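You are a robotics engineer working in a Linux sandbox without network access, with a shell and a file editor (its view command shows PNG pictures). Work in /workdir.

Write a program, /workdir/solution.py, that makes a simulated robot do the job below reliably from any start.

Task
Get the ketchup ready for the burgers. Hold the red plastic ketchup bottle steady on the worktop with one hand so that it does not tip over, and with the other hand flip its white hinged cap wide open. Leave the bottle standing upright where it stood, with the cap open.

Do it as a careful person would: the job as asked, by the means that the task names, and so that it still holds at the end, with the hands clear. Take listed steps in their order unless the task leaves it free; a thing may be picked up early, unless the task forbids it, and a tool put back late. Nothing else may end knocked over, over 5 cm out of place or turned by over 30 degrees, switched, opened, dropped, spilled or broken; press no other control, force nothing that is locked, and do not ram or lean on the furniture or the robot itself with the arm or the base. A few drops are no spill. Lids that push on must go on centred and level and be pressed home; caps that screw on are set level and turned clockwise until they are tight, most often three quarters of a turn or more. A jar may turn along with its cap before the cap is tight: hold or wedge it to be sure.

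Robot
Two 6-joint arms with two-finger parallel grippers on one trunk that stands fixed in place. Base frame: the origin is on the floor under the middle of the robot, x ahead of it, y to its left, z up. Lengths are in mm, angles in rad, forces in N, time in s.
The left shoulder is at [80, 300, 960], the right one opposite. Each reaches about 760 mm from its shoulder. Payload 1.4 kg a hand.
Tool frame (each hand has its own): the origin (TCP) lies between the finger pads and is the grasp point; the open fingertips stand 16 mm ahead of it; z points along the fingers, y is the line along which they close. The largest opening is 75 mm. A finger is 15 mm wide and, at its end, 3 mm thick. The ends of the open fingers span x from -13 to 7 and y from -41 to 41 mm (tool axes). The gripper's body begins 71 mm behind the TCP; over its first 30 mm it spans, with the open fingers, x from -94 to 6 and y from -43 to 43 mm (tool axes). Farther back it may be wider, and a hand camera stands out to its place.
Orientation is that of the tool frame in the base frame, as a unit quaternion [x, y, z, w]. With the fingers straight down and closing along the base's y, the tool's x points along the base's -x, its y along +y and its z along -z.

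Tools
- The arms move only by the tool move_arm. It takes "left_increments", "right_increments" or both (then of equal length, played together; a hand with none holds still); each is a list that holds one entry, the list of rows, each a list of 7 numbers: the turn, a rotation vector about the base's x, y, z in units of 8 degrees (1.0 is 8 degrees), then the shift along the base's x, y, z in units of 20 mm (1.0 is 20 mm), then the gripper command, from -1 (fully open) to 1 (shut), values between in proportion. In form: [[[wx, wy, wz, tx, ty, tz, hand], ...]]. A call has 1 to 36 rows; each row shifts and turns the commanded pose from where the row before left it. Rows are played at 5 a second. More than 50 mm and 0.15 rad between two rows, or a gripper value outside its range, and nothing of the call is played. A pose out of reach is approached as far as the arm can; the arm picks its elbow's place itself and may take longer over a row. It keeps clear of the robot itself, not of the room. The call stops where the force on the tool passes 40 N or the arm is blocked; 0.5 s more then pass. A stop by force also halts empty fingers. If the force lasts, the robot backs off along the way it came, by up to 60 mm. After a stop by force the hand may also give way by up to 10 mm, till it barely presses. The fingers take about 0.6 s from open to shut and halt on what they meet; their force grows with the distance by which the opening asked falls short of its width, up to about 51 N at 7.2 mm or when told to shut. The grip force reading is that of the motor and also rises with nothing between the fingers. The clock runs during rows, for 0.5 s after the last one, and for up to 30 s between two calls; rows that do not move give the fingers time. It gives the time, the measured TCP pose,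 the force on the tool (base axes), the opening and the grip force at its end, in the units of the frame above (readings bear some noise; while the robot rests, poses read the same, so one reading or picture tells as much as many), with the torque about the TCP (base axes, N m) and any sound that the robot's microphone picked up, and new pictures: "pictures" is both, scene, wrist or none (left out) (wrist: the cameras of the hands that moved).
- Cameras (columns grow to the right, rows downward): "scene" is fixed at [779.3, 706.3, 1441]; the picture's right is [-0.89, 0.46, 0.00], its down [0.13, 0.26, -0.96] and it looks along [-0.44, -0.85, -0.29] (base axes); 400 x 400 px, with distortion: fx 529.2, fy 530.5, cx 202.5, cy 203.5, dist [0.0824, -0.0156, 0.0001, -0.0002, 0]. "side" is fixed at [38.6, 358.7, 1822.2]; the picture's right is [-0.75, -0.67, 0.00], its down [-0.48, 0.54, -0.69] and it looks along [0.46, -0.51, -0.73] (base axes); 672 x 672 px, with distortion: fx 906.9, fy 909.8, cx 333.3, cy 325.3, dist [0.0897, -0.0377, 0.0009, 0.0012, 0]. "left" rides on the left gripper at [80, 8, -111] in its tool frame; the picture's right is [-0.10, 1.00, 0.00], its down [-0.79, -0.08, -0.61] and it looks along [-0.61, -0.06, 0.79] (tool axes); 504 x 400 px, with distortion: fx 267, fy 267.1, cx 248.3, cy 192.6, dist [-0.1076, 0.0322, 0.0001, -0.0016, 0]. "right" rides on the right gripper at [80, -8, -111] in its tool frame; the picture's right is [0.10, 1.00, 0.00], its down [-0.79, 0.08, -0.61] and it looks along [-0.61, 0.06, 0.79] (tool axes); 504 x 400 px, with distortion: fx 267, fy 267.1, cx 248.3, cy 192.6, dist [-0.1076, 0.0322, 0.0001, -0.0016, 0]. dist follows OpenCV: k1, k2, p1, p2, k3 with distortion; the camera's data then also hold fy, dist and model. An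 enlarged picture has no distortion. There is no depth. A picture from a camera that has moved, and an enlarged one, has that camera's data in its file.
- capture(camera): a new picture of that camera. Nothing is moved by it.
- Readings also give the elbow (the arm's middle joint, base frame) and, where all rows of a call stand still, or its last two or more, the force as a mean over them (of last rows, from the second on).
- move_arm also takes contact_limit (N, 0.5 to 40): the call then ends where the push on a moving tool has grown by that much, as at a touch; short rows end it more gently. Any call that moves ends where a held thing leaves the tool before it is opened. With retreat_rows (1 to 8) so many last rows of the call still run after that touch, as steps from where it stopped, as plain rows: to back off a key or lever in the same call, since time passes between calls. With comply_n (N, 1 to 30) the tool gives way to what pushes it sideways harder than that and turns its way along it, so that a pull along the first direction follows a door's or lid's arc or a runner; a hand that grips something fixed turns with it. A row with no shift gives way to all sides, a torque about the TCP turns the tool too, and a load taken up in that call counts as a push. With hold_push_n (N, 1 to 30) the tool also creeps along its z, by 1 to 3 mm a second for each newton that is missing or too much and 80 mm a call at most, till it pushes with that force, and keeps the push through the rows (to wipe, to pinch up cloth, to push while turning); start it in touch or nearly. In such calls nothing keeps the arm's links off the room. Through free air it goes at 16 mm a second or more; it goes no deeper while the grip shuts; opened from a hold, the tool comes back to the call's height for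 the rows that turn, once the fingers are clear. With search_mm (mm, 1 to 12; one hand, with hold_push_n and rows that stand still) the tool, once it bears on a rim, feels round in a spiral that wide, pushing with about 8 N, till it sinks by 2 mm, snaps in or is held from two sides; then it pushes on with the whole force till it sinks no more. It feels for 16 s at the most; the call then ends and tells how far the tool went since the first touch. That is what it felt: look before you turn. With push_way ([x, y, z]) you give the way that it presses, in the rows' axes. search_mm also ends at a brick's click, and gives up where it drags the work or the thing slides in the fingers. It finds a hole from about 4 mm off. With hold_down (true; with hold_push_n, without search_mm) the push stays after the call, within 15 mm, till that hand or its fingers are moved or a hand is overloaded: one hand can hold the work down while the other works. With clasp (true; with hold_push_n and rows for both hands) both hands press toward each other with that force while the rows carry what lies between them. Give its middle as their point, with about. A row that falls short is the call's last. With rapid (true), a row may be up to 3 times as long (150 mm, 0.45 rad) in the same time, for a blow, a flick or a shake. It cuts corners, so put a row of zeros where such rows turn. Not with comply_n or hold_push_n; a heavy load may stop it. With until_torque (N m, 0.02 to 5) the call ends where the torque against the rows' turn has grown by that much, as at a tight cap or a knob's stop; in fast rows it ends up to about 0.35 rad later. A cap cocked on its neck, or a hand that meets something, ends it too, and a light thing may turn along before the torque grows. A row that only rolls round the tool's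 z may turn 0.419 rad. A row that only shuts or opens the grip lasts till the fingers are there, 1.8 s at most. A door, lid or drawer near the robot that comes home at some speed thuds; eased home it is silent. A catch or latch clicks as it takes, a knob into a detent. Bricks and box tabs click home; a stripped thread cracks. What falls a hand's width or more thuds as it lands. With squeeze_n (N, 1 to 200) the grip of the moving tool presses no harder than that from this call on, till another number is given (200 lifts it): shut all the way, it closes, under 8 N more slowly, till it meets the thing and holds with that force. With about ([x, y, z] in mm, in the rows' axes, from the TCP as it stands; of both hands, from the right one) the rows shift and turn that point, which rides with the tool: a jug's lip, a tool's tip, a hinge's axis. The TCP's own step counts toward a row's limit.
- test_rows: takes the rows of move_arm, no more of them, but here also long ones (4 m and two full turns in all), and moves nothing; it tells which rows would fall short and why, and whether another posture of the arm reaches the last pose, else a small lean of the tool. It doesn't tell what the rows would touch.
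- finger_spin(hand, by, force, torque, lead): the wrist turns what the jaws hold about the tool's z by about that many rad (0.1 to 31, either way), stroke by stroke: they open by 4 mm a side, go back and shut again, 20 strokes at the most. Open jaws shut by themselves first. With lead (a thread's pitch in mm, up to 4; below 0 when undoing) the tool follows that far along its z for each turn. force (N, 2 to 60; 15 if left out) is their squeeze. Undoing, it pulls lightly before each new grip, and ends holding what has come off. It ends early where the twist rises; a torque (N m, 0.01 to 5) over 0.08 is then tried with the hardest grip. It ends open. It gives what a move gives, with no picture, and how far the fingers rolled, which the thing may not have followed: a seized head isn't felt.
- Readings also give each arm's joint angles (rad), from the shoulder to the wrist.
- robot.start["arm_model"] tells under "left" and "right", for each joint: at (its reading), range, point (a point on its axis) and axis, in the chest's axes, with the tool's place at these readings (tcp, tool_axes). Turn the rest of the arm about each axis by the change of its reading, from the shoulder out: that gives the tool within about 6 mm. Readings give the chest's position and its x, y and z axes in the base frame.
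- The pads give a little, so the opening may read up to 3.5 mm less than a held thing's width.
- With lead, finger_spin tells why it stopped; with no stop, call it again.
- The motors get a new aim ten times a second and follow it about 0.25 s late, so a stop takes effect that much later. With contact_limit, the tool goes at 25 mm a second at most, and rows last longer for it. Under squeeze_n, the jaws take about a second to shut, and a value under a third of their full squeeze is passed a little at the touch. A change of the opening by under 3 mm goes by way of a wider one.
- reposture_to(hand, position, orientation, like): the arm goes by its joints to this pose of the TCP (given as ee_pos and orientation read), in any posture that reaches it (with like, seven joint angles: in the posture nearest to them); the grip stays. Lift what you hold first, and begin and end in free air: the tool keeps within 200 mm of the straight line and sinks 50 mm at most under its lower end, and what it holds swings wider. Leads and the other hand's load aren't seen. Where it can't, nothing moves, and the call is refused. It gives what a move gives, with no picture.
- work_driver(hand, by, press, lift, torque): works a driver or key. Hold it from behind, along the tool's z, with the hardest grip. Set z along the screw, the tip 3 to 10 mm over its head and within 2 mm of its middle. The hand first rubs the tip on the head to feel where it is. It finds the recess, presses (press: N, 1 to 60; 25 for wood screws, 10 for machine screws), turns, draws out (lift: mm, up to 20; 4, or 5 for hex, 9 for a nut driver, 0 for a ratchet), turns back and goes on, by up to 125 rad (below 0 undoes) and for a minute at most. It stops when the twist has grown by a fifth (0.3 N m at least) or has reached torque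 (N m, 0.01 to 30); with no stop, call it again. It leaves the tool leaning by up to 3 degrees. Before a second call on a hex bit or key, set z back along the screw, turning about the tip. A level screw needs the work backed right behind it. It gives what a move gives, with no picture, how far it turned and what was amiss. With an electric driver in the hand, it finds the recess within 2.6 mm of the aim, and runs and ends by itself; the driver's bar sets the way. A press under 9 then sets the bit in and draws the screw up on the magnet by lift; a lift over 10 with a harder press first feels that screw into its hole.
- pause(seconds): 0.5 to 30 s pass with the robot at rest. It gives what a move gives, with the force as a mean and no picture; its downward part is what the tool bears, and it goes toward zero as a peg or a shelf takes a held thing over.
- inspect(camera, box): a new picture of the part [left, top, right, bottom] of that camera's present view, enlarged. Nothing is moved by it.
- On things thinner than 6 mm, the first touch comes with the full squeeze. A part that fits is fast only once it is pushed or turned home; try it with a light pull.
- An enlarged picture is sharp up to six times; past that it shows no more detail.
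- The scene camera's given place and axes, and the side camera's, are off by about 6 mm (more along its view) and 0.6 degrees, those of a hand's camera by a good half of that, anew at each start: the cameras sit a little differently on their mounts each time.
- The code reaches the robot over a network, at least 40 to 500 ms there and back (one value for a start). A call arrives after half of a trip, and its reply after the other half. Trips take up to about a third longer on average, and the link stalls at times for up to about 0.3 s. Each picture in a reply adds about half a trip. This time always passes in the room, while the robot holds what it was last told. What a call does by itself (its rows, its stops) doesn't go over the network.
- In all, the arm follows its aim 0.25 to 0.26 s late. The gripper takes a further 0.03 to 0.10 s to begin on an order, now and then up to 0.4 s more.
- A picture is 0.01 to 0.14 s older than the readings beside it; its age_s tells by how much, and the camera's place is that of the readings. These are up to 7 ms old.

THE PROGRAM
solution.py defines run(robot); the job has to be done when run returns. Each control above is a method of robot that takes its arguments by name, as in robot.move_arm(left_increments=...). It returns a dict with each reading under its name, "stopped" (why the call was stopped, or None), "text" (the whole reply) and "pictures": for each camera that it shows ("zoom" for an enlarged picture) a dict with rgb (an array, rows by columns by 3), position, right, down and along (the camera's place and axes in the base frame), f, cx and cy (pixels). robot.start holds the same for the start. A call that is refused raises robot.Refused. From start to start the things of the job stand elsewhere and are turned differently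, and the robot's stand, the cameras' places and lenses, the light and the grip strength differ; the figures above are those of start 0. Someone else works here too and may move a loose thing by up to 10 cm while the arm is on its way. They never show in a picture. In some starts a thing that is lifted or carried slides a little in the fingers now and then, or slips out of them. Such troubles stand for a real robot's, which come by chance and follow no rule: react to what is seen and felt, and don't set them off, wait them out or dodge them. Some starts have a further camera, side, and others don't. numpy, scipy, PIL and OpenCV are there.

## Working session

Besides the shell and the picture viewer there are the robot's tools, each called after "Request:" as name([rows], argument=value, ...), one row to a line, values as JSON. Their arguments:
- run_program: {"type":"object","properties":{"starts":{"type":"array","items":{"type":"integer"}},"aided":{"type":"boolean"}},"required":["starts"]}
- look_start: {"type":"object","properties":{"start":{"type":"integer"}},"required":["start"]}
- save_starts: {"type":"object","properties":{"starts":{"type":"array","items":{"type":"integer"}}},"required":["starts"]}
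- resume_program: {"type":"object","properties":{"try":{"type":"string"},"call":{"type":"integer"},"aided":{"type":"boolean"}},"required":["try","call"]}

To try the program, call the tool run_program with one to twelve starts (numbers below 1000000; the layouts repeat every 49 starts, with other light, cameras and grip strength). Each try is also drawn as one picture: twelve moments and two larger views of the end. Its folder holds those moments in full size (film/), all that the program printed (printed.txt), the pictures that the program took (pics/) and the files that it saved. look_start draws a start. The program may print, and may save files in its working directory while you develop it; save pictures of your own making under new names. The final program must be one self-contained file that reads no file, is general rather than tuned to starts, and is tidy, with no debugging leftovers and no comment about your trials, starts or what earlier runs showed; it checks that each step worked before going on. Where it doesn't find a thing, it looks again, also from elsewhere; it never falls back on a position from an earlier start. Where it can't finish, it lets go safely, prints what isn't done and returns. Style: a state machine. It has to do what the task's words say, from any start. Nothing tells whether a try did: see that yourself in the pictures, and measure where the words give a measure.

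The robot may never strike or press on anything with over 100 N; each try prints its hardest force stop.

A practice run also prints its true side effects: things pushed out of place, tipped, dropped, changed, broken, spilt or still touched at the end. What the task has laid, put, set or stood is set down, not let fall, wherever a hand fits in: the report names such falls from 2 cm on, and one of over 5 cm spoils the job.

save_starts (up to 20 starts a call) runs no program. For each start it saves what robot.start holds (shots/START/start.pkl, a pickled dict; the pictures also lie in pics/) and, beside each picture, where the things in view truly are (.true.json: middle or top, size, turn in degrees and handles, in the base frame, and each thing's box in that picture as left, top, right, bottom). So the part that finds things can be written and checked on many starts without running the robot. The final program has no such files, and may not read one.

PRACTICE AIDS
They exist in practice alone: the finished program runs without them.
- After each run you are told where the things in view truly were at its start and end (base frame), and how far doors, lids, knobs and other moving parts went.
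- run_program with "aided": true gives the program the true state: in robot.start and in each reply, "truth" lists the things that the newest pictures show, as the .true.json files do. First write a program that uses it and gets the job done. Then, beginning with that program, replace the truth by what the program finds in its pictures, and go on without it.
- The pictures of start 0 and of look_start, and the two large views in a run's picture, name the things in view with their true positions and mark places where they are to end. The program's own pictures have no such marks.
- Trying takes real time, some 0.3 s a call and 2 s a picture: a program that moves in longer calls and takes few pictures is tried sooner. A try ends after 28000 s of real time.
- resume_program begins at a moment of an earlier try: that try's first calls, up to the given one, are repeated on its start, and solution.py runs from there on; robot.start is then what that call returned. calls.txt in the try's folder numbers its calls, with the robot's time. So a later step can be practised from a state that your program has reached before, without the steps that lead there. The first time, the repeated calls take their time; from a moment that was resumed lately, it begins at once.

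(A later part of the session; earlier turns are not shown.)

Request:
run_program(starts=[7025,8036,8037,8038,8039,8040,8041,8042,8043,8044,8045,8046])

```text
start 7025: the program ran to its end; ended at 110 s after 87 calls; force stops 0; side effects: none; picture: runs/104_start7025/film.png
truly, at the start (base frame, mm): tomato ketchup bottle middle [492.0, 137.0, 1008.0], turned -153.0 degrees; tomato ketchup bottle flip lid middle [492.0, 137.0, 1110.0], turned to -0.0 degrees (shut 0.0, open 150.0); kitchen roll middle [478.0, -417.0, 1025.0], turned -60.0 degrees; dish brush middle [450.0, -625.0, 930.0], turned -78.0 degrees; bun top middle [731.0, 282.0, 931.0]; serving platter middle [732.0, 225.0, 920.0], turned -90.0 degrees; bun top middle [731.0, 169.0, 931.0]
truly, at the end (base frame, mm): tomato ketchup bottle middle [500.0, 124.0, 1010.0]; tomato ketchup bottle flip lid middle [517.0, 88.0, 1113.0], turned to 150.0 degrees (shut 0.0, open 150.0); kitchen roll middle [478.0, -417.0, 1025.0], turned -60.0 degrees
truly, parts that move: tomato ketchup bottle flip lid turns from 0 (shut) to 150 (open) degrees: -0 at the start, -0 to 150 on the way, 150 at the end
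Done: the bottle stands in place, its cap about 147 degrees open.

start 8036: the program ran to its end; ended at 147 s after 110 calls; force stops 0; side effects: none; picture: runs/104_start8036/film.png
truly, at the start (base frame, mm): tomato ketchup bottle middle [514.0, 23.0, 1008.0], turned 153.0 degrees; tomato ketchup bottle flip lid middle [514.0, 23.0, 1110.0], turned to -0.0 degrees (shut 0.0, open 150.0); kitchen roll middle [478.0, -517.0, 1025.0], turned -60.0 degrees; bun top middle [731.0, 182.0, 931.0]
truly, at the end (base frame, mm): tomato ketchup bottle middle [501.0, 24.0, 1010.0]; tomato ketchup bottle flip lid middle [482.0, -10.0, 1113.0], turned to 150.0 degrees (shut 0.0, open 150.0); kitchen roll middle [478.0, -517.0, 1025.0], turned -60.0 degrees
truly, parts that move: tomato ketchup bottle flip lid turns from 0 (shut) to 150 (open) degrees: -0 at the start, -0 to 150 on the way, 150 at the end
Done: the bottle stands in place, its cap about 153 degrees open.

start 8037: the program ran to its end; ended at 106 s after 110 calls; force stops 0; side effects: none; picture: runs/104_start8037/film.png
truly, at the start (base frame, mm): tomato ketchup bottle middle [579.0, -108.0, 1008.0], turned -1.0 degrees; tomato ketchup bottle flip lid middle [579.0, -108.0, 1110.0], turned to -0.0 degrees (shut 0.0, open 150.0); kitchen roll middle [478.0, -417.0, 1025.0], turned -60.0 degrees; dish brush middle [450.0, -625.0, 930.0], turned -78.0 degrees; bun top middle [731.0, 282.0, 931.0]; serving platter middle [732.0, 225.0, 920.0], turned -90.0 degrees; tongs middle [668.0, 566.0, 925.0], turned 92.0 degrees; bun top middle [731.0, 169.0, 931.0]
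truly, at the end (base frame, mm): tomato ketchup bottle middle [583.0, -91.0, 1010.0]; tomato ketchup bottle flip lid middle [581.0, -52.0, 1113.0], turned to 150.0 degrees (shut 0.0, open 150.0); kitchen roll middle [478.0, -417.0, 1025.0], turned -60.0 degrees
truly, parts that move: tomato ketchup bottle flip lid turns from 0 (shut) to 150 (open) degrees: -0 at the start, -0 to 150 on the way, 150 at the end; tap spout turns from -35 (shut) to 35 (open) degrees: 0 at the start, 0 to 0 on the way, 0 at the end; tap lever turns from 0 (shut) to 50 (open) degrees: -0 at the start, -0 to -0 on the way, -0 at the end
Done: the bottle stands in place, its cap about 150 degrees open.

start 8038: the program ran to its end; ended at 224 s after 202 calls; force stops 1, the hardest at 40 N; side effects: none; picture: runs/104_start8038/film.png
truly, at the start (base frame, mm): tomato ketchup bottle middle [491.0, 28.0, 1008.0], turned -16.0 degrees; tomato ketchup bottle flip lid middle [491.0, 28.0, 1110.0], turned to -0.0 degrees (shut 0.0, open 150.0); kitchen roll middle [478.0, -417.0, 1025.0], turned -60.0 degrees; dish brush middle [450.0, -625.0, 930.0], turned -78.0 degrees; bun top middle [731.0, 282.0, 931.0]; serving platter middle [732.0, 225.0, 920.0], turned -90.0 degrees; tongs middle [668.0, 566.0, 925.0], turned 92.0 degrees; bun top middle [731.0, 169.0, 931.0]
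truly, at the end (base frame, mm): tomato ketchup bottle middle [498.0, 34.0, 1010.0]; tomato ketchup bottle flip lid middle [513.0, 70.0, 1113.0], turned to 150.0 degrees (shut 0.0, open 150.0); kitchen roll middle [478.0, -417.0, 1025.0], turned -60.0 degrees
truly, parts that move: tomato ketchup bottle flip lid turns from 0 (shut) to 150 (open) degrees: -0 at the start, -0 to 150 on the way, 150 at the end
Done: the bottle stands in place, its cap about 150 degrees open.

start 8039: the program ran to its end; ended at 111 s after 88 calls; force stops 0; side effects: none; picture: runs/104_start8039/film.png
truly, at the start (base frame, mm): tomato ketchup bottle middle [463.0, -44.0, 1008.0], turned -18.0 degrees; tomato ketchup bottle flip lid middle [463.0, -44.0, 1110.0], turned to -0.0 degrees (shut 0.0, open 150.0); kitchen roll middle [478.0, -417.0, 1025.0], turned -60.0 degrees; bun top middle [731.0, 282.0, 931.0]; serving platter middle [732.0, 225.0, 920.0], turned -90.0 degrees; tongs middle [668.0, 566.0, 925.0], turned 92.0 degrees; bun top middle [731.0, 169.0, 931.0]
truly, at the end (base frame, mm): tomato ketchup bottle middle [471.0, -39.0, 1010.0]; tomato ketchup bottle flip lid middle [480.0, -1.0, 1113.0], turned to 150.0 degrees (shut 0.0, open 150.0); kitchen roll middle [478.0, -417.0, 1025.0], turned -60.0 degrees
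truly, parts that move: tomato ketchup bottle flip lid turns from 0 (shut) to 150 (open) degrees: -0 at the start, -0 to 150 on the way, 150 at the end
Done: the bottle stands in place, its cap about 150 degrees open.

start 8040: the program ran to its end; ended at 113 s after 104 calls; force stops 1, the hardest at 40 N; side effects: none; picture: runs/104_start8040/film.png
truly, at the start (base frame, mm): tomato ketchup bottle middle [484.0, 46.0, 1008.0], turned 179.0 degrees; tomato ketchup bottle flip lid middle [484.0, 46.0, 1110.0], turned to -0.0 degrees (shut 0.0, open 150.0); kitchen roll middle [528.0, -417.0, 1025.0], turned -60.0 degrees; dish brush middle [500.0, -625.0, 930.0], turned -78.0 degrees
truly, at the end (base frame, mm): tomato ketchup bottle middle [494.0, 36.0, 1010.0]; tomato ketchup bottle flip lid middle [492.0, -3.0, 1113.0], turned to 150.0 degrees (shut 0.0, open 150.0); kitchen roll middle [528.0, -417.0, 1025.0], turned -60.0 degrees
truly, parts that move: tomato ketchup bottle flip lid turns from 0 (shut) to 150 (open) degrees: -0 at the start, -0 to 150 on the way, 150 at the end
Done: the bottle stands in place, its cap about 147 degrees open.

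start 8041: the program ran to its end; ended at 97 s after 98 calls; force stops 0; side effects: none; picture: runs/104_start8041/film.png
truly, at the start (base frame, mm): tomato ketchup bottle middle [492.0, 102.0, 1008.0], turned 9.0 degrees; tomato ketchup bottle flip lid middle [492.0, 102.0, 1110.0], turned to -0.0 degrees (shut 0.0, open 150.0); kitchen roll middle [428.0, -417.0, 1025.0], turned -60.0 degrees; dish brush middle [400.0, -625.0, 930.0], turned -78.0 degrees; washing-up liquid middle [410.0, -800.0, 979.0], turned -90.0 degrees; bun top middle [681.0, 282.0, 931.0]; serving platter middle [682.0, 225.0, 920.0], turned -90.0 degrees; sponge middle [550.0, -680.0, 926.0]; bun top middle [681.0, 169.0, 931.0]; tongs middle [618.0, 566.0, 925.0], turned 92.0 degrees
truly, at the end (base frame, mm): tomato ketchup bottle middle [499.0, 108.0, 1010.0]; tomato ketchup bottle flip lid middle [492.0, 147.0, 1113.0], turned to 150.0 degrees (shut 0.0, open 150.0); kitchen roll middle [428.0, -417.0, 1025.0], turned -60.0 degrees; bun top middle [681.0, 169.0, 931.0]
truly, parts that move: tomato ketchup bottle flip lid turns from 0 (shut) to 150 (open) degrees: -0 at the start, -0 to 150 on the way, 150 at the end; washing-up liquid pump slides from 0 (shut) to 13 (open) mm: -0 at the start, -0 to -0 on the way, -0 at the end
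Done: the bottle stands in place, its cap about 147 degrees open.

start 8042: the program ran to its end; ended at 97 s after 87 calls; force stops 0; side effects: none; picture: runs/104_start8042/film.png
truly, at the start (base frame, mm): tomato ketchup bottle middle [516.0, 191.0, 1008.0], turned 144.0 degrees; tomato ketchup bottle flip lid middle [516.0, 191.0, 1110.0], turned to -0.0 degrees (shut 0.0, open 150.0); kitchen roll middle [478.0, -367.0, 1025.0], turned -60.0 degrees; dish brush middle [450.0, -575.0, 930.0], turned -78.0 degrees; serving platter middle [732.0, 275.0, 920.0], turned -90.0 degrees; bun top middle [731.0, 332.0, 931.0]; bun top middle [731.0, 219.0, 931.0]
truly, at the end (base frame, mm): tomato ketchup bottle middle [504.0, 188.0, 1010.0]; tomato ketchup bottle flip lid middle [478.0, 159.0, 1113.0], turned to 150.0 degrees (shut 0.0, open 150.0); kitchen roll middle [478.0, -367.0, 1025.0], turned -60.0 degrees
truly, parts that move: tomato ketchup bottle flip lid turns from 0 (shut) to 150 (open) degrees: -0 at the start, -0 to 150 on the way, 150 at the end
Done: the bottle stands in place, its cap about 150 degrees open.

start 8043: the program ran to its end; ended at 144 s after 120 calls; force stops 0; side effects: none; picture: runs/104_start8043/film.png
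truly, at the start (base frame, mm): tomato ketchup bottle middle [455.0, -66.0, 1008.0], turned -116.0 degrees; tomato ketchup bottle flip lid middle [455.0, -66.0, 1110.0], turned to -0.0 degrees (shut 0.0, open 150.0); kitchen roll middle [478.0, -417.0, 1025.0], turned -60.0 degrees; dish brush middle [450.0, -625.0, 930.0], turned -78.0 degrees; bun top middle [731.0, 282.0, 931.0]; serving platter middle [732.0, 225.0, 920.0], turned -90.0 degrees; tongs middle [668.0, 566.0, 925.0], turned 92.0 degrees; bun top middle [731.0, 169.0, 931.0]
truly, at the end (base frame, mm): tomato ketchup bottle middle [454.0, -67.0, 1010.0]; tomato ketchup bottle flip lid middle [488.0, -88.0, 1113.0], turned to 150.0 degrees (shut 0.0, open 150.0); kitchen roll middle [478.0, -417.0, 1025.0], turned -60.0 degrees
truly, parts that move: tomato ketchup bottle flip lid turns from 0 (shut) to 150 (open) degrees: -0 at the start, -0 to 150 on the way, 150 at the end
Done: the bottle stands in place, its cap about 153 degrees open.

start 8044: the program ran to its end; ended at 157 s after 115 calls; force stops 0; side effects: none; picture: runs/104_start8044/film.png
truly, at the start (base frame, mm): tomato ketchup bottle middle [527.0, 145.0, 1008.0], turned 120.0 degrees; tomato ketchup bottle flip lid middle [527.0, 145.0, 1110.0], turned to -0.0 degrees (shut 0.0, open 150.0); kitchen roll middle [478.0, -367.0, 1025.0], turned -60.0 degrees; dish brush middle [450.0, -575.0, 930.0], turned -78.0 degrees; serving platter middle [732.0, 275.0, 920.0], turned -90.0 degrees; bun top middle [731.0, 332.0, 931.0]; bun top middle [731.0, 219.0, 931.0]
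truly, at the end (base frame, mm): tomato ketchup bottle middle [524.0, 144.0, 1010.0]; tomato ketchup bottle flip lid middle [487.0, 129.0, 1113.0], turned to 150.0 degrees (shut 0.0, open 150.0); kitchen roll middle [478.0, -367.0, 1025.0], turned -60.0 degrees
truly, parts that move: tomato ketchup bottle flip lid turns from 0 (shut) to 150 (open) degrees: -0 at the start, -0 to 150 on the way, 150 at the end
Done: the bottle stands in place, its cap about 147 degrees open.

start 8045: the program ran to its end; ended at 229 s after 236 calls; force stops 2, the hardest at 40 N; side effects: none; picture: runs/104_start8045/film.png
truly, at the start (base frame, mm): tomato ketchup bottle middle [490.0, -22.0, 1008.0], turned 37.0 degrees; tomato ketchup bottle flip lid middle [490.0, -22.0, 1110.0], turned to -0.0 degrees (shut 0.0, open 150.0); kitchen roll middle [528.0, -367.0, 1025.0], turned -60.0 degrees; dish brush middle [500.0, -575.0, 930.0], turned -78.0 degrees
truly, at the end (base frame, mm): tomato ketchup bottle middle [487.0, -19.0, 1010.0]; tomato ketchup bottle flip lid middle [462.0, 11.0, 1113.0], turned to 150.0 degrees (shut 0.0, open 150.0); kitchen roll middle [528.0, -367.0, 1025.0], turned -60.0 degrees
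truly, parts that move: tomato ketchup bottle flip lid turns from 0 (shut) to 150 (open) degrees: -0 at the start, -0 to 150 on the way, 150 at the end
Done: the bottle stands in place, its cap about 150 degrees open.

start 8046: the program ran to its end; ended at 278 s after 243 calls; force stops 0; side effects: none; picture: runs/104_start8046/film.png
truly, at the start (base frame, mm): tomato ketchup bottle middle [443.0, -111.0, 1008.0], turned -156.0 degrees; tomato ketchup bottle flip lid middle [443.0, -111.0, 1110.0], turned to -0.0 degrees (shut 0.0, open 150.0); kitchen roll middle [428.0, -417.0, 1025.0], turned -60.0 degrees; dish brush middle [400.0, -625.0, 930.0], turned -78.0 degrees; bun top middle [681.0, 282.0, 931.0]; serving platter middle [682.0, 225.0, 920.0], turned -90.0 degrees; washing-up liquid middle [410.0, -800.0, 979.0], turned -90.0 degrees; washing-up liquid pump middle [420.0, -800.0, 1079.0], slid to -0.0 (shut 0.0, open 13.0); bun top middle [681.0, 169.0, 931.0]; sponge middle [550.0, -680.0, 926.0]; tongs middle [618.0, 566.0, 925.0], turned 92.0 degrees; tap lever middle [654.0, -595.0, 965.0], turned to -0.0 degrees (shut 0.0, open 50.0)
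truly, at the end (base frame, mm): tomato ketchup bottle middle [439.0, -124.0, 1010.0]; tomato ketchup bottle flip lid middle [451.0, -161.0, 1113.0], turned to 150.0 degrees (shut 0.0, open 150.0); kitchen roll middle [428.0, -417.0, 1025.0], turned -60.0 degrees
truly, parts that move: tomato ketchup bottle flip lid turns from 0 (shut) to 150 (open) degrees: -0 at the start, -0 to 150 on the way, 150 at the end; washing-up liquid pump slides from 0 (shut) to 13 (open) mm: -0 at the start, -0 to -0 on the way, -0 at the end; tap lever turns from 0 (shut) to 50 (open) degrees: -0 at the start, -0 to -0 on the way, -0 at the end
Done: the bottle stands in place, its cap about 150 degrees open.
```

Request:
run_program(starts=[8047,8048,8049,8050,8051,8052,8053,8054,8055,8056,8057,8058])

```text
start 8047: the program ran to its end; ended at 120 s after 87 calls; force stops 1, the hardest at 40 N; side effects: none; picture: runs/105_start8047/film.png
truly, at the start (base frame, mm): tomato ketchup bottle middle [489.0, 70.0, 1008.0], turned 47.0 degrees; tomato ketchup bottle flip lid middle [489.0, 70.0, 1110.0], turned to -0.0 degrees (shut 0.0, open 150.0); kitchen roll middle [528.0, -367.0, 1025.0], turned -60.0 degrees; dish brush middle [500.0, -575.0, 930.0], turned -78.0 degrees
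truly, at the end (base frame, mm): tomato ketchup bottle middle [479.0, 71.0, 1010.0]; tomato ketchup bottle flip lid middle [450.0, 97.0, 1113.0], turned to 150.0 degrees (shut 0.0, open 150.0); kitchen roll middle [528.0, -367.0, 1025.0], turned -60.0 degrees
truly, parts that move: tomato ketchup bottle flip lid turns from 0 (shut) to 150 (open) degrees: -0 at the start, -0 to 150 on the way, 150 at the end
Done: the bottle stands in place, its cap about 150 degrees open.

start 8048: the program ran to its end; ended at 113 s after 102 calls; force stops 1, the hardest at 40 N; side effects: none; picture: runs/105_start8048/film.png
truly, at the start (base frame, mm): tomato ketchup bottle middle [588.0, -122.0, 1008.0], turned -164.0 degrees; tomato ketchup bottle flip lid middle [588.0, -122.0, 1110.0], turned to -0.0 degrees (shut 0.0, open 150.0); kitchen roll middle [478.0, -467.0, 1025.0], turned -60.0 degrees; tongs middle [668.0, 516.0, 925.0], turned 92.0 degrees; bun top middle [731.0, 232.0, 931.0]; serving platter middle [732.0, 175.0, 920.0], turned -90.0 degrees
truly, at the end (base frame, mm): tomato ketchup bottle middle [589.0, -122.0, 1010.0]; tomato ketchup bottle flip lid middle [599.0, -160.0, 1113.0], turned to 150.0 degrees (shut 0.0, open 150.0); kitchen roll middle [478.0, -467.0, 1025.0], turned -60.0 degrees
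truly, parts that move: tomato ketchup bottle flip lid turns from 0 (shut) to 150 (open) degrees: -0 at the start, -0 to 150 on the way, 150 at the end
Done: the bottle stands in place, its cap about 150 degrees open.

start 8049: the program ran to its end; ended at 348 s after 287 calls; force stops 3, the hardest at 40 N; side effects: none; picture: runs/105_start8049/film.png
truly, at the start (base frame, mm): tomato ketchup bottle middle [586.0, -27.0, 1008.0], turned 14.0 degrees; tomato ketchup bottle flip lid middle [586.0, -27.0, 1110.0], turned to -0.0 degrees (shut 0.0, open 150.0); kitchen roll middle [578.0, -417.0, 1025.0], turned -60.0 degrees; dish brush middle [550.0, -625.0, 930.0], turned -78.0 degrees; bun top middle [831.0, 282.0, 931.0]; serving platter middle [832.0, 225.0, 920.0], turned -90.0 degrees
truly, at the end (base frame, mm): tomato ketchup bottle middle [582.0, -11.0, 1010.0]; tomato ketchup bottle flip lid middle [572.0, 27.0, 1113.0], turned to 150.0 degrees (shut 0.0, open 150.0); kitchen roll middle [578.0, -417.0, 1025.0], turned -60.0 degrees
truly, parts that move: tomato ketchup bottle flip lid turns from 0 (shut) to 150 (open) degrees: -0 at the start, -0 to 150 on the way, 150 at the end
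Done: the bottle stands in place, its cap about 150 degrees open.

start 8050: the program ran to its end; ended at 133 s after 100 calls; force stops 1, the hardest at 40 N; side effects: none; picture: runs/105_start8050/film.png
truly, at the start (base frame, mm): tomato ketchup bottle middle [465.0, -37.0, 1008.0], turned 78.0 degrees; tomato ketchup bottle flip lid middle [465.0, -37.0, 1110.0], turned to -0.0 degrees (shut 0.0, open 150.0); kitchen roll middle [528.0, -467.0, 1025.0], turned -60.0 degrees; dish brush middle [500.0, -675.0, 930.0], turned -78.0 degrees
truly, at the end (base frame, mm): tomato ketchup bottle middle [467.0, -39.0, 1010.0]; tomato ketchup bottle flip lid middle [428.0, -36.0, 1113.0], turned to 150.0 degrees (shut 0.0, open 150.0); kitchen roll middle [528.0, -467.0, 1025.0], turned -60.0 degrees
truly, parts that move: tomato ketchup bottle flip lid turns from 0 (shut) to 150 (open) degrees: -0 at the start, -0 to 150 on the way, 150 at the end
Done: the bottle stands in place, its cap about 150 degrees open.

start 8051: the program ran to its end; ended at 113 s after 84 calls; force stops 1, the hardest at 40 N; side effects: none; picture: runs/105_start8051/film.png
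truly, at the start (base frame, mm): tomato ketchup bottle middle [483.0, 98.0, 1008.0], turned -148.0 degrees; tomato ketchup bottle flip lid middle [483.0, 98.0, 1110.0], turned to -0.0 degrees (shut 0.0, open 150.0); kitchen roll middle [478.0, -467.0, 1025.0], turned -60.0 degrees; tongs middle [668.0, 516.0, 925.0], turned 92.0 degrees; bun top middle [731.0, 232.0, 931.0]; serving platter middle [732.0, 175.0, 920.0], turned -90.0 degrees
truly, at the end (base frame, mm): tomato ketchup bottle middle [495.0, 89.0, 1010.0]; tomato ketchup bottle flip lid middle [509.0, 52.0, 1113.0], turned to 150.0 degrees (shut 0.0, open 150.0); kitchen roll middle [478.0, -467.0, 1025.0], turned -60.0 degrees
truly, parts that move: tomato ketchup bottle flip lid turns from 0 (shut) to 150 (open) degrees: -0 at the start, -0 to 150 on the way, 150 at the end
Done: the bottle stands in place, its cap about 147 degrees open.

start 8052: the program ran to its end; ended at 101 s after 81 calls; force stops 0; side effects: none; picture: runs/105_start8052/film.png
truly, at the start (base frame, mm): tomato ketchup bottle middle [498.0, 55.0, 1008.0], turned 86.0 degrees; tomato ketchup bottle flip lid middle [498.0, 55.0, 1110.0], turned to -0.0 degrees (shut 0.0, open 150.0); kitchen roll middle [478.0, -417.0, 1025.0], turned -60.0 degrees; dish brush middle [450.0, -625.0, 930.0], turned -78.0 degrees; bun top middle [731.0, 282.0, 931.0]; serving platter middle [732.0, 225.0, 920.0], turned -90.0 degrees; tongs middle [668.0, 566.0, 925.0], turned 92.0 degrees; bun top middle [731.0, 169.0, 931.0]
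truly, at the end (base frame, mm): tomato ketchup bottle middle [499.0, 54.0, 1010.0]; tomato ketchup bottle flip lid middle [460.0, 53.0, 1113.0], turned to 150.0 degrees (shut 0.0, open 150.0); bun top middle [731.0, 169.0, 931.0]; serving platter middle [732.0, 225.0, 920.0], turned -90.0 degrees; kitchen roll middle [478.0, -417.0, 1025.0], turned -60.0 degrees; bun top middle [731.0, 282.0, 931.0]; mayonnaise tub middle [878.0, -197.0, 946.0], turned -90.0 degrees
truly, parts that move: tomato ketchup bottle flip lid turns from 0 (shut) to 150 (open) degrees: -0 at the start, -0 to 150 on the way, 150 at the end
Done: the bottle stands in place, its cap about 150 degrees open.

start 8053: the program ran to its end; ended at 98 s after 85 calls; force stops 0; side effects: none; picture: runs/105_start8053/film.png
truly, at the start (base frame, mm): tomato ketchup bottle middle [537.0, 65.0, 1008.0], turned -47.0 degrees; tomato ketchup bottle flip lid middle [537.0, 65.0, 1110.0], turned to -0.0 degrees (shut 0.0, open 150.0); kitchen roll middle [478.0, -467.0, 1025.0], turned -60.0 degrees; tongs middle [668.0, 516.0, 925.0], turned 92.0 degrees; bun top middle [731.0, 232.0, 931.0]; serving platter middle [732.0, 175.0, 920.0], turned -90.0 degrees
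truly, at the end (base frame, mm): tomato ketchup bottle middle [533.0, 60.0, 1010.0]; tomato ketchup bottle flip lid middle [563.0, 85.0, 1113.0], turned to 150.0 degrees (shut 0.0, open 150.0); kitchen roll middle [478.0, -467.0, 1025.0], turned -60.0 degrees
truly, parts that move: tomato ketchup bottle flip lid turns from 0 (shut) to 150 (open) degrees: -0 at the start, -0 to 150 on the way, 150 at the end
Done: the bottle stands in place, its cap about 150 degrees open.

start 8054: the program ran to its end; ended at 194 s after 173 calls; force stops 0; side effects: none; picture: runs/105_start8054/film.png
truly, at the start (base frame, mm): tomato ketchup bottle middle [492.0, 137.0, 1008.0], turned -153.0 degrees; tomato ketchup bottle flip lid middle [492.0, 137.0, 1110.0], turned to -0.0 degrees (shut 0.0, open 150.0); kitchen roll middle [478.0, -417.0, 1025.0], turned -60.0 degrees; bun top middle [731.0, 282.0, 931.0]; serving platter middle [732.0, 225.0, 920.0], turned -90.0 degrees; tongs middle [668.0, 566.0, 925.0], turned 92.0 degrees; bun top middle [731.0, 169.0, 931.0]
truly, at the end (base frame, mm): tomato ketchup bottle middle [491.0, 134.0, 1010.0]; tomato ketchup bottle flip lid middle [506.0, 98.0, 1113.0], turned to 150.0 degrees (shut 0.0, open 150.0); kitchen roll middle [478.0, -417.0, 1025.0], turned -60.0 degrees
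truly, parts that move: tomato ketchup bottle flip lid turns from 0 (shut) to 150 (open) degrees: -0 at the start, -0 to 150 on the way, 150 at the end
Done: the bottle stands in place, its cap about 150 degrees open.

start 8055: the program ran to its end; ended at 203 s after 207 calls; force stops 2, the hardest at 40 N; side effects: none; picture: runs/105_start8055/film.png
truly, at the start (base frame, mm): tomato ketchup bottle middle [473.0, 43.0, 1008.0], turned 154.0 degrees; tomato ketchup bottle flip lid middle [473.0, 43.0, 1110.0], turned to -0.0 degrees (shut 0.0, open 150.0); kitchen roll middle [528.0, -417.0, 1025.0], turned -60.0 degrees; dish brush middle [500.0, -625.0, 930.0], turned -78.0 degrees
truly, at the end (base frame, mm): tomato ketchup bottle middle [473.0, 44.0, 1010.0]; tomato ketchup bottle flip lid middle [457.0, 8.0, 1113.0], turned to 150.0 degrees (shut 0.0, open 150.0); kitchen roll middle [528.0, -417.0, 1025.0], turned -60.0 degrees
truly, parts that move: tomato ketchup bottle flip lid turns from 0 (shut) to 150 (open) degrees: -0 at the start, -0 to 150 on the way, 150 at the end
Done: the bottle stands in place, its cap about 150 degrees open.

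start 8056: the program ran to its end; ended at 121 s after 115 calls; force stops 0; side effects: none; picture: runs/105_start8056/film.png
truly, at the start (base frame, mm): tomato ketchup bottle middle [639.0, 53.0, 1005.0], turned -135.0 degrees; tomato ketchup bottle flip lid middle [638.0, 53.0, 1108.0], turned to -0.0 degrees (shut 0.0, open 150.0); kitchen roll middle [428.0, -367.0, 1025.0], turned -60.0 degrees; dish brush middle [400.0, -575.0, 930.0], turned -78.0 degrees; washing-up liquid middle [410.0, -750.0, 979.0], turned -90.0 degrees; washing-up liquid pump middle [420.0, -750.0, 1079.0], slid to -0.0 (shut 0.0, open 13.0); sponge middle [550.0, -630.0, 926.0]; bun top middle [681.0, 332.0, 931.0]; serving platter middle [682.0, 275.0, 920.0], turned -90.0 degrees; bun top middle [681.0, 219.0, 931.0]; tap lever middle [654.0, -545.0, 965.0], turned to -0.0 degrees (shut 0.0, open 50.0); tongs middle [618.0, 616.0, 925.0], turned 92.0 degrees
truly, at the end (base frame, mm): tomato ketchup bottle middle [645.0, 52.0, 1007.0]; tomato ketchup bottle flip lid middle [674.0, 25.0, 1111.0], turned to 150.0 degrees (shut 0.0, open 150.0); kitchen roll middle [428.0, -367.0, 1025.0], turned -60.0 degrees; bun top middle [681.0, 219.0, 931.0]
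truly, parts that move: tomato ketchup bottle flip lid turns from 0 (shut) to 150 (open) degrees: -0 at the start, -0 to 150 on the way, 150 at the end; washing-up liquid pump slides from 0 (shut) to 13 (open) mm: -0 at the start, -0 to -0 on the way, -0 at the end; tap lever turns from 0 (shut) to 50 (open) degrees: -0 at the start, -0 to -0 on the way, -0 at the end
Done: the bottle stands in place, its cap about 150 degrees open.

start 8057: the program ran to its end; ended at 167 s after 176 calls; force stops 1, the hardest at 40 N; side effects: none; picture: runs/105_start8057/film.png
truly, at the start (base frame, mm): tomato ketchup bottle middle [535.0, 56.0, 1008.0], turned -49.0 degrees; tomato ketchup bottle flip lid middle [535.0, 56.0, 1110.0], turned to -0.0 degrees (shut 0.0, open 150.0); kitchen roll middle [528.0, -467.0, 1025.0], turned -60.0 degrees
truly, at the end (base frame, mm): tomato ketchup bottle middle [534.0, 50.0, 1010.0]; tomato ketchup bottle flip lid middle [565.0, 75.0, 1113.0], turned to 150.0 degrees (shut 0.0, open 150.0); kitchen roll middle [528.0, -467.0, 1025.0], turned -60.0 degrees
truly, parts that move: tomato ketchup bottle flip lid turns from 0 (shut) to 150 (open) degrees: -0 at the start, -0 to 150 on the way, 150 at the end
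Done: the bottle stands in place, its cap about 150 degrees open.

start 8058: the program ran to its end; ended at 112 s after 90 calls; force stops 1, the hardest at 40 N; side effects: none; picture: runs/105_start8058/film.png
truly, at the start (base frame, mm): tomato ketchup bottle middle [487.0, -82.0, 1008.0], turned 38.0 degrees; tomato ketchup bottle flip lid middle [487.0, -82.0, 1110.0], turned to -0.0 degrees (shut 0.0, open 150.0); kitchen roll middle [478.0, -417.0, 1025.0], turned -60.0 degrees; dish brush middle [450.0, -625.0, 930.0], turned -78.0 degrees; bun top middle [731.0, 282.0, 931.0]; serving platter middle [732.0, 225.0, 920.0], turned -90.0 degrees; bun top middle [731.0, 169.0, 931.0]
truly, at the end (base frame, mm): tomato ketchup bottle middle [480.0, -72.0, 1010.0]; tomato ketchup bottle flip lid middle [454.0, -42.0, 1113.0], turned to 150.0 degrees (shut 0.0, open 150.0); kitchen roll middle [478.0, -417.0, 1025.0], turned -60.0 degrees
truly, parts that move: tomato ketchup bottle flip lid turns from 0 (shut) to 150 (open) degrees: -0 at the start, -0 to 150 on the way, 150 at the end
Done: the bottle stands in place, its cap about 150 degrees open.
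```

```bash
cd /workdir && cp solution.py dev/solution_v5.py && rm -rf dev/src_v5 && cp -r src dev/src_v5 && cat > dev/zs.py <<'EOF'
import sys,glob,cv2,numpy as np,os
rows=[];N=12;W=125
for r in sys.argv[2:]:
    fs=sorted(glob.glob(f'runs/{r}/pics/*_zoom.png'))[2:]
    ims=[]
    for f in fs:
        im=cv2.resize(cv2.imread(f),(W,W),interpolation=cv2.INTER_AREA)[::-1,::-1].copy()
        cv2.putText(im,r[-4:]+' '+os.path.basename(f)[:3],(2,11),0,.4,(0,255,255)); ims.append(im)
    while len(ims)%N: ims.append(ims[0]*0)
    rows+=[np.hstack(ims[i:i+N]) for i in range(0,len(ims),N)]
cv2.imwrite(sys.argv[1],np.vstack(rows))
EOF
python3 dev/zs.py dev/m.png 104_start8038 104_start8045 104_start8046 105_start8049; python3 dev/zs.py dev/m2.png 105_start8054 105_start8055 105_start8057
for n in 074 075 076 077 100 101 102 103 104 105; do echo -n "$n: "; for d in runs/${n}_*; do echo -n "$(wc -l < $d/calls.txt) "; done; echo; done
```

```text
074: 94 93 92 105 93 106 89 95 100 94 213 92 
075: 89 106 104 127 86 102 102 118 110 102 92 210 
076: 101 89 105 102 147 92 121 89 93 211 90 92 
077: 104 94 90 89 211 88 104 94 91 93 105 91 
100: 363 88 121 100 163 99 86 85 114 91 98 88 
101: 87 101 88 103 106 145 88 81 101 98 88 121 
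102: 100 148 87 96 86 103 64 90 88 100 87 101 
103: 85 103 86 127 89 88 116 89 100 99 88 101 
104: 87 110 110 202 88 104 98 87 120 115 236 243 
105: 87 102 287 100 84 81 85 173 207 115 176 90 
```

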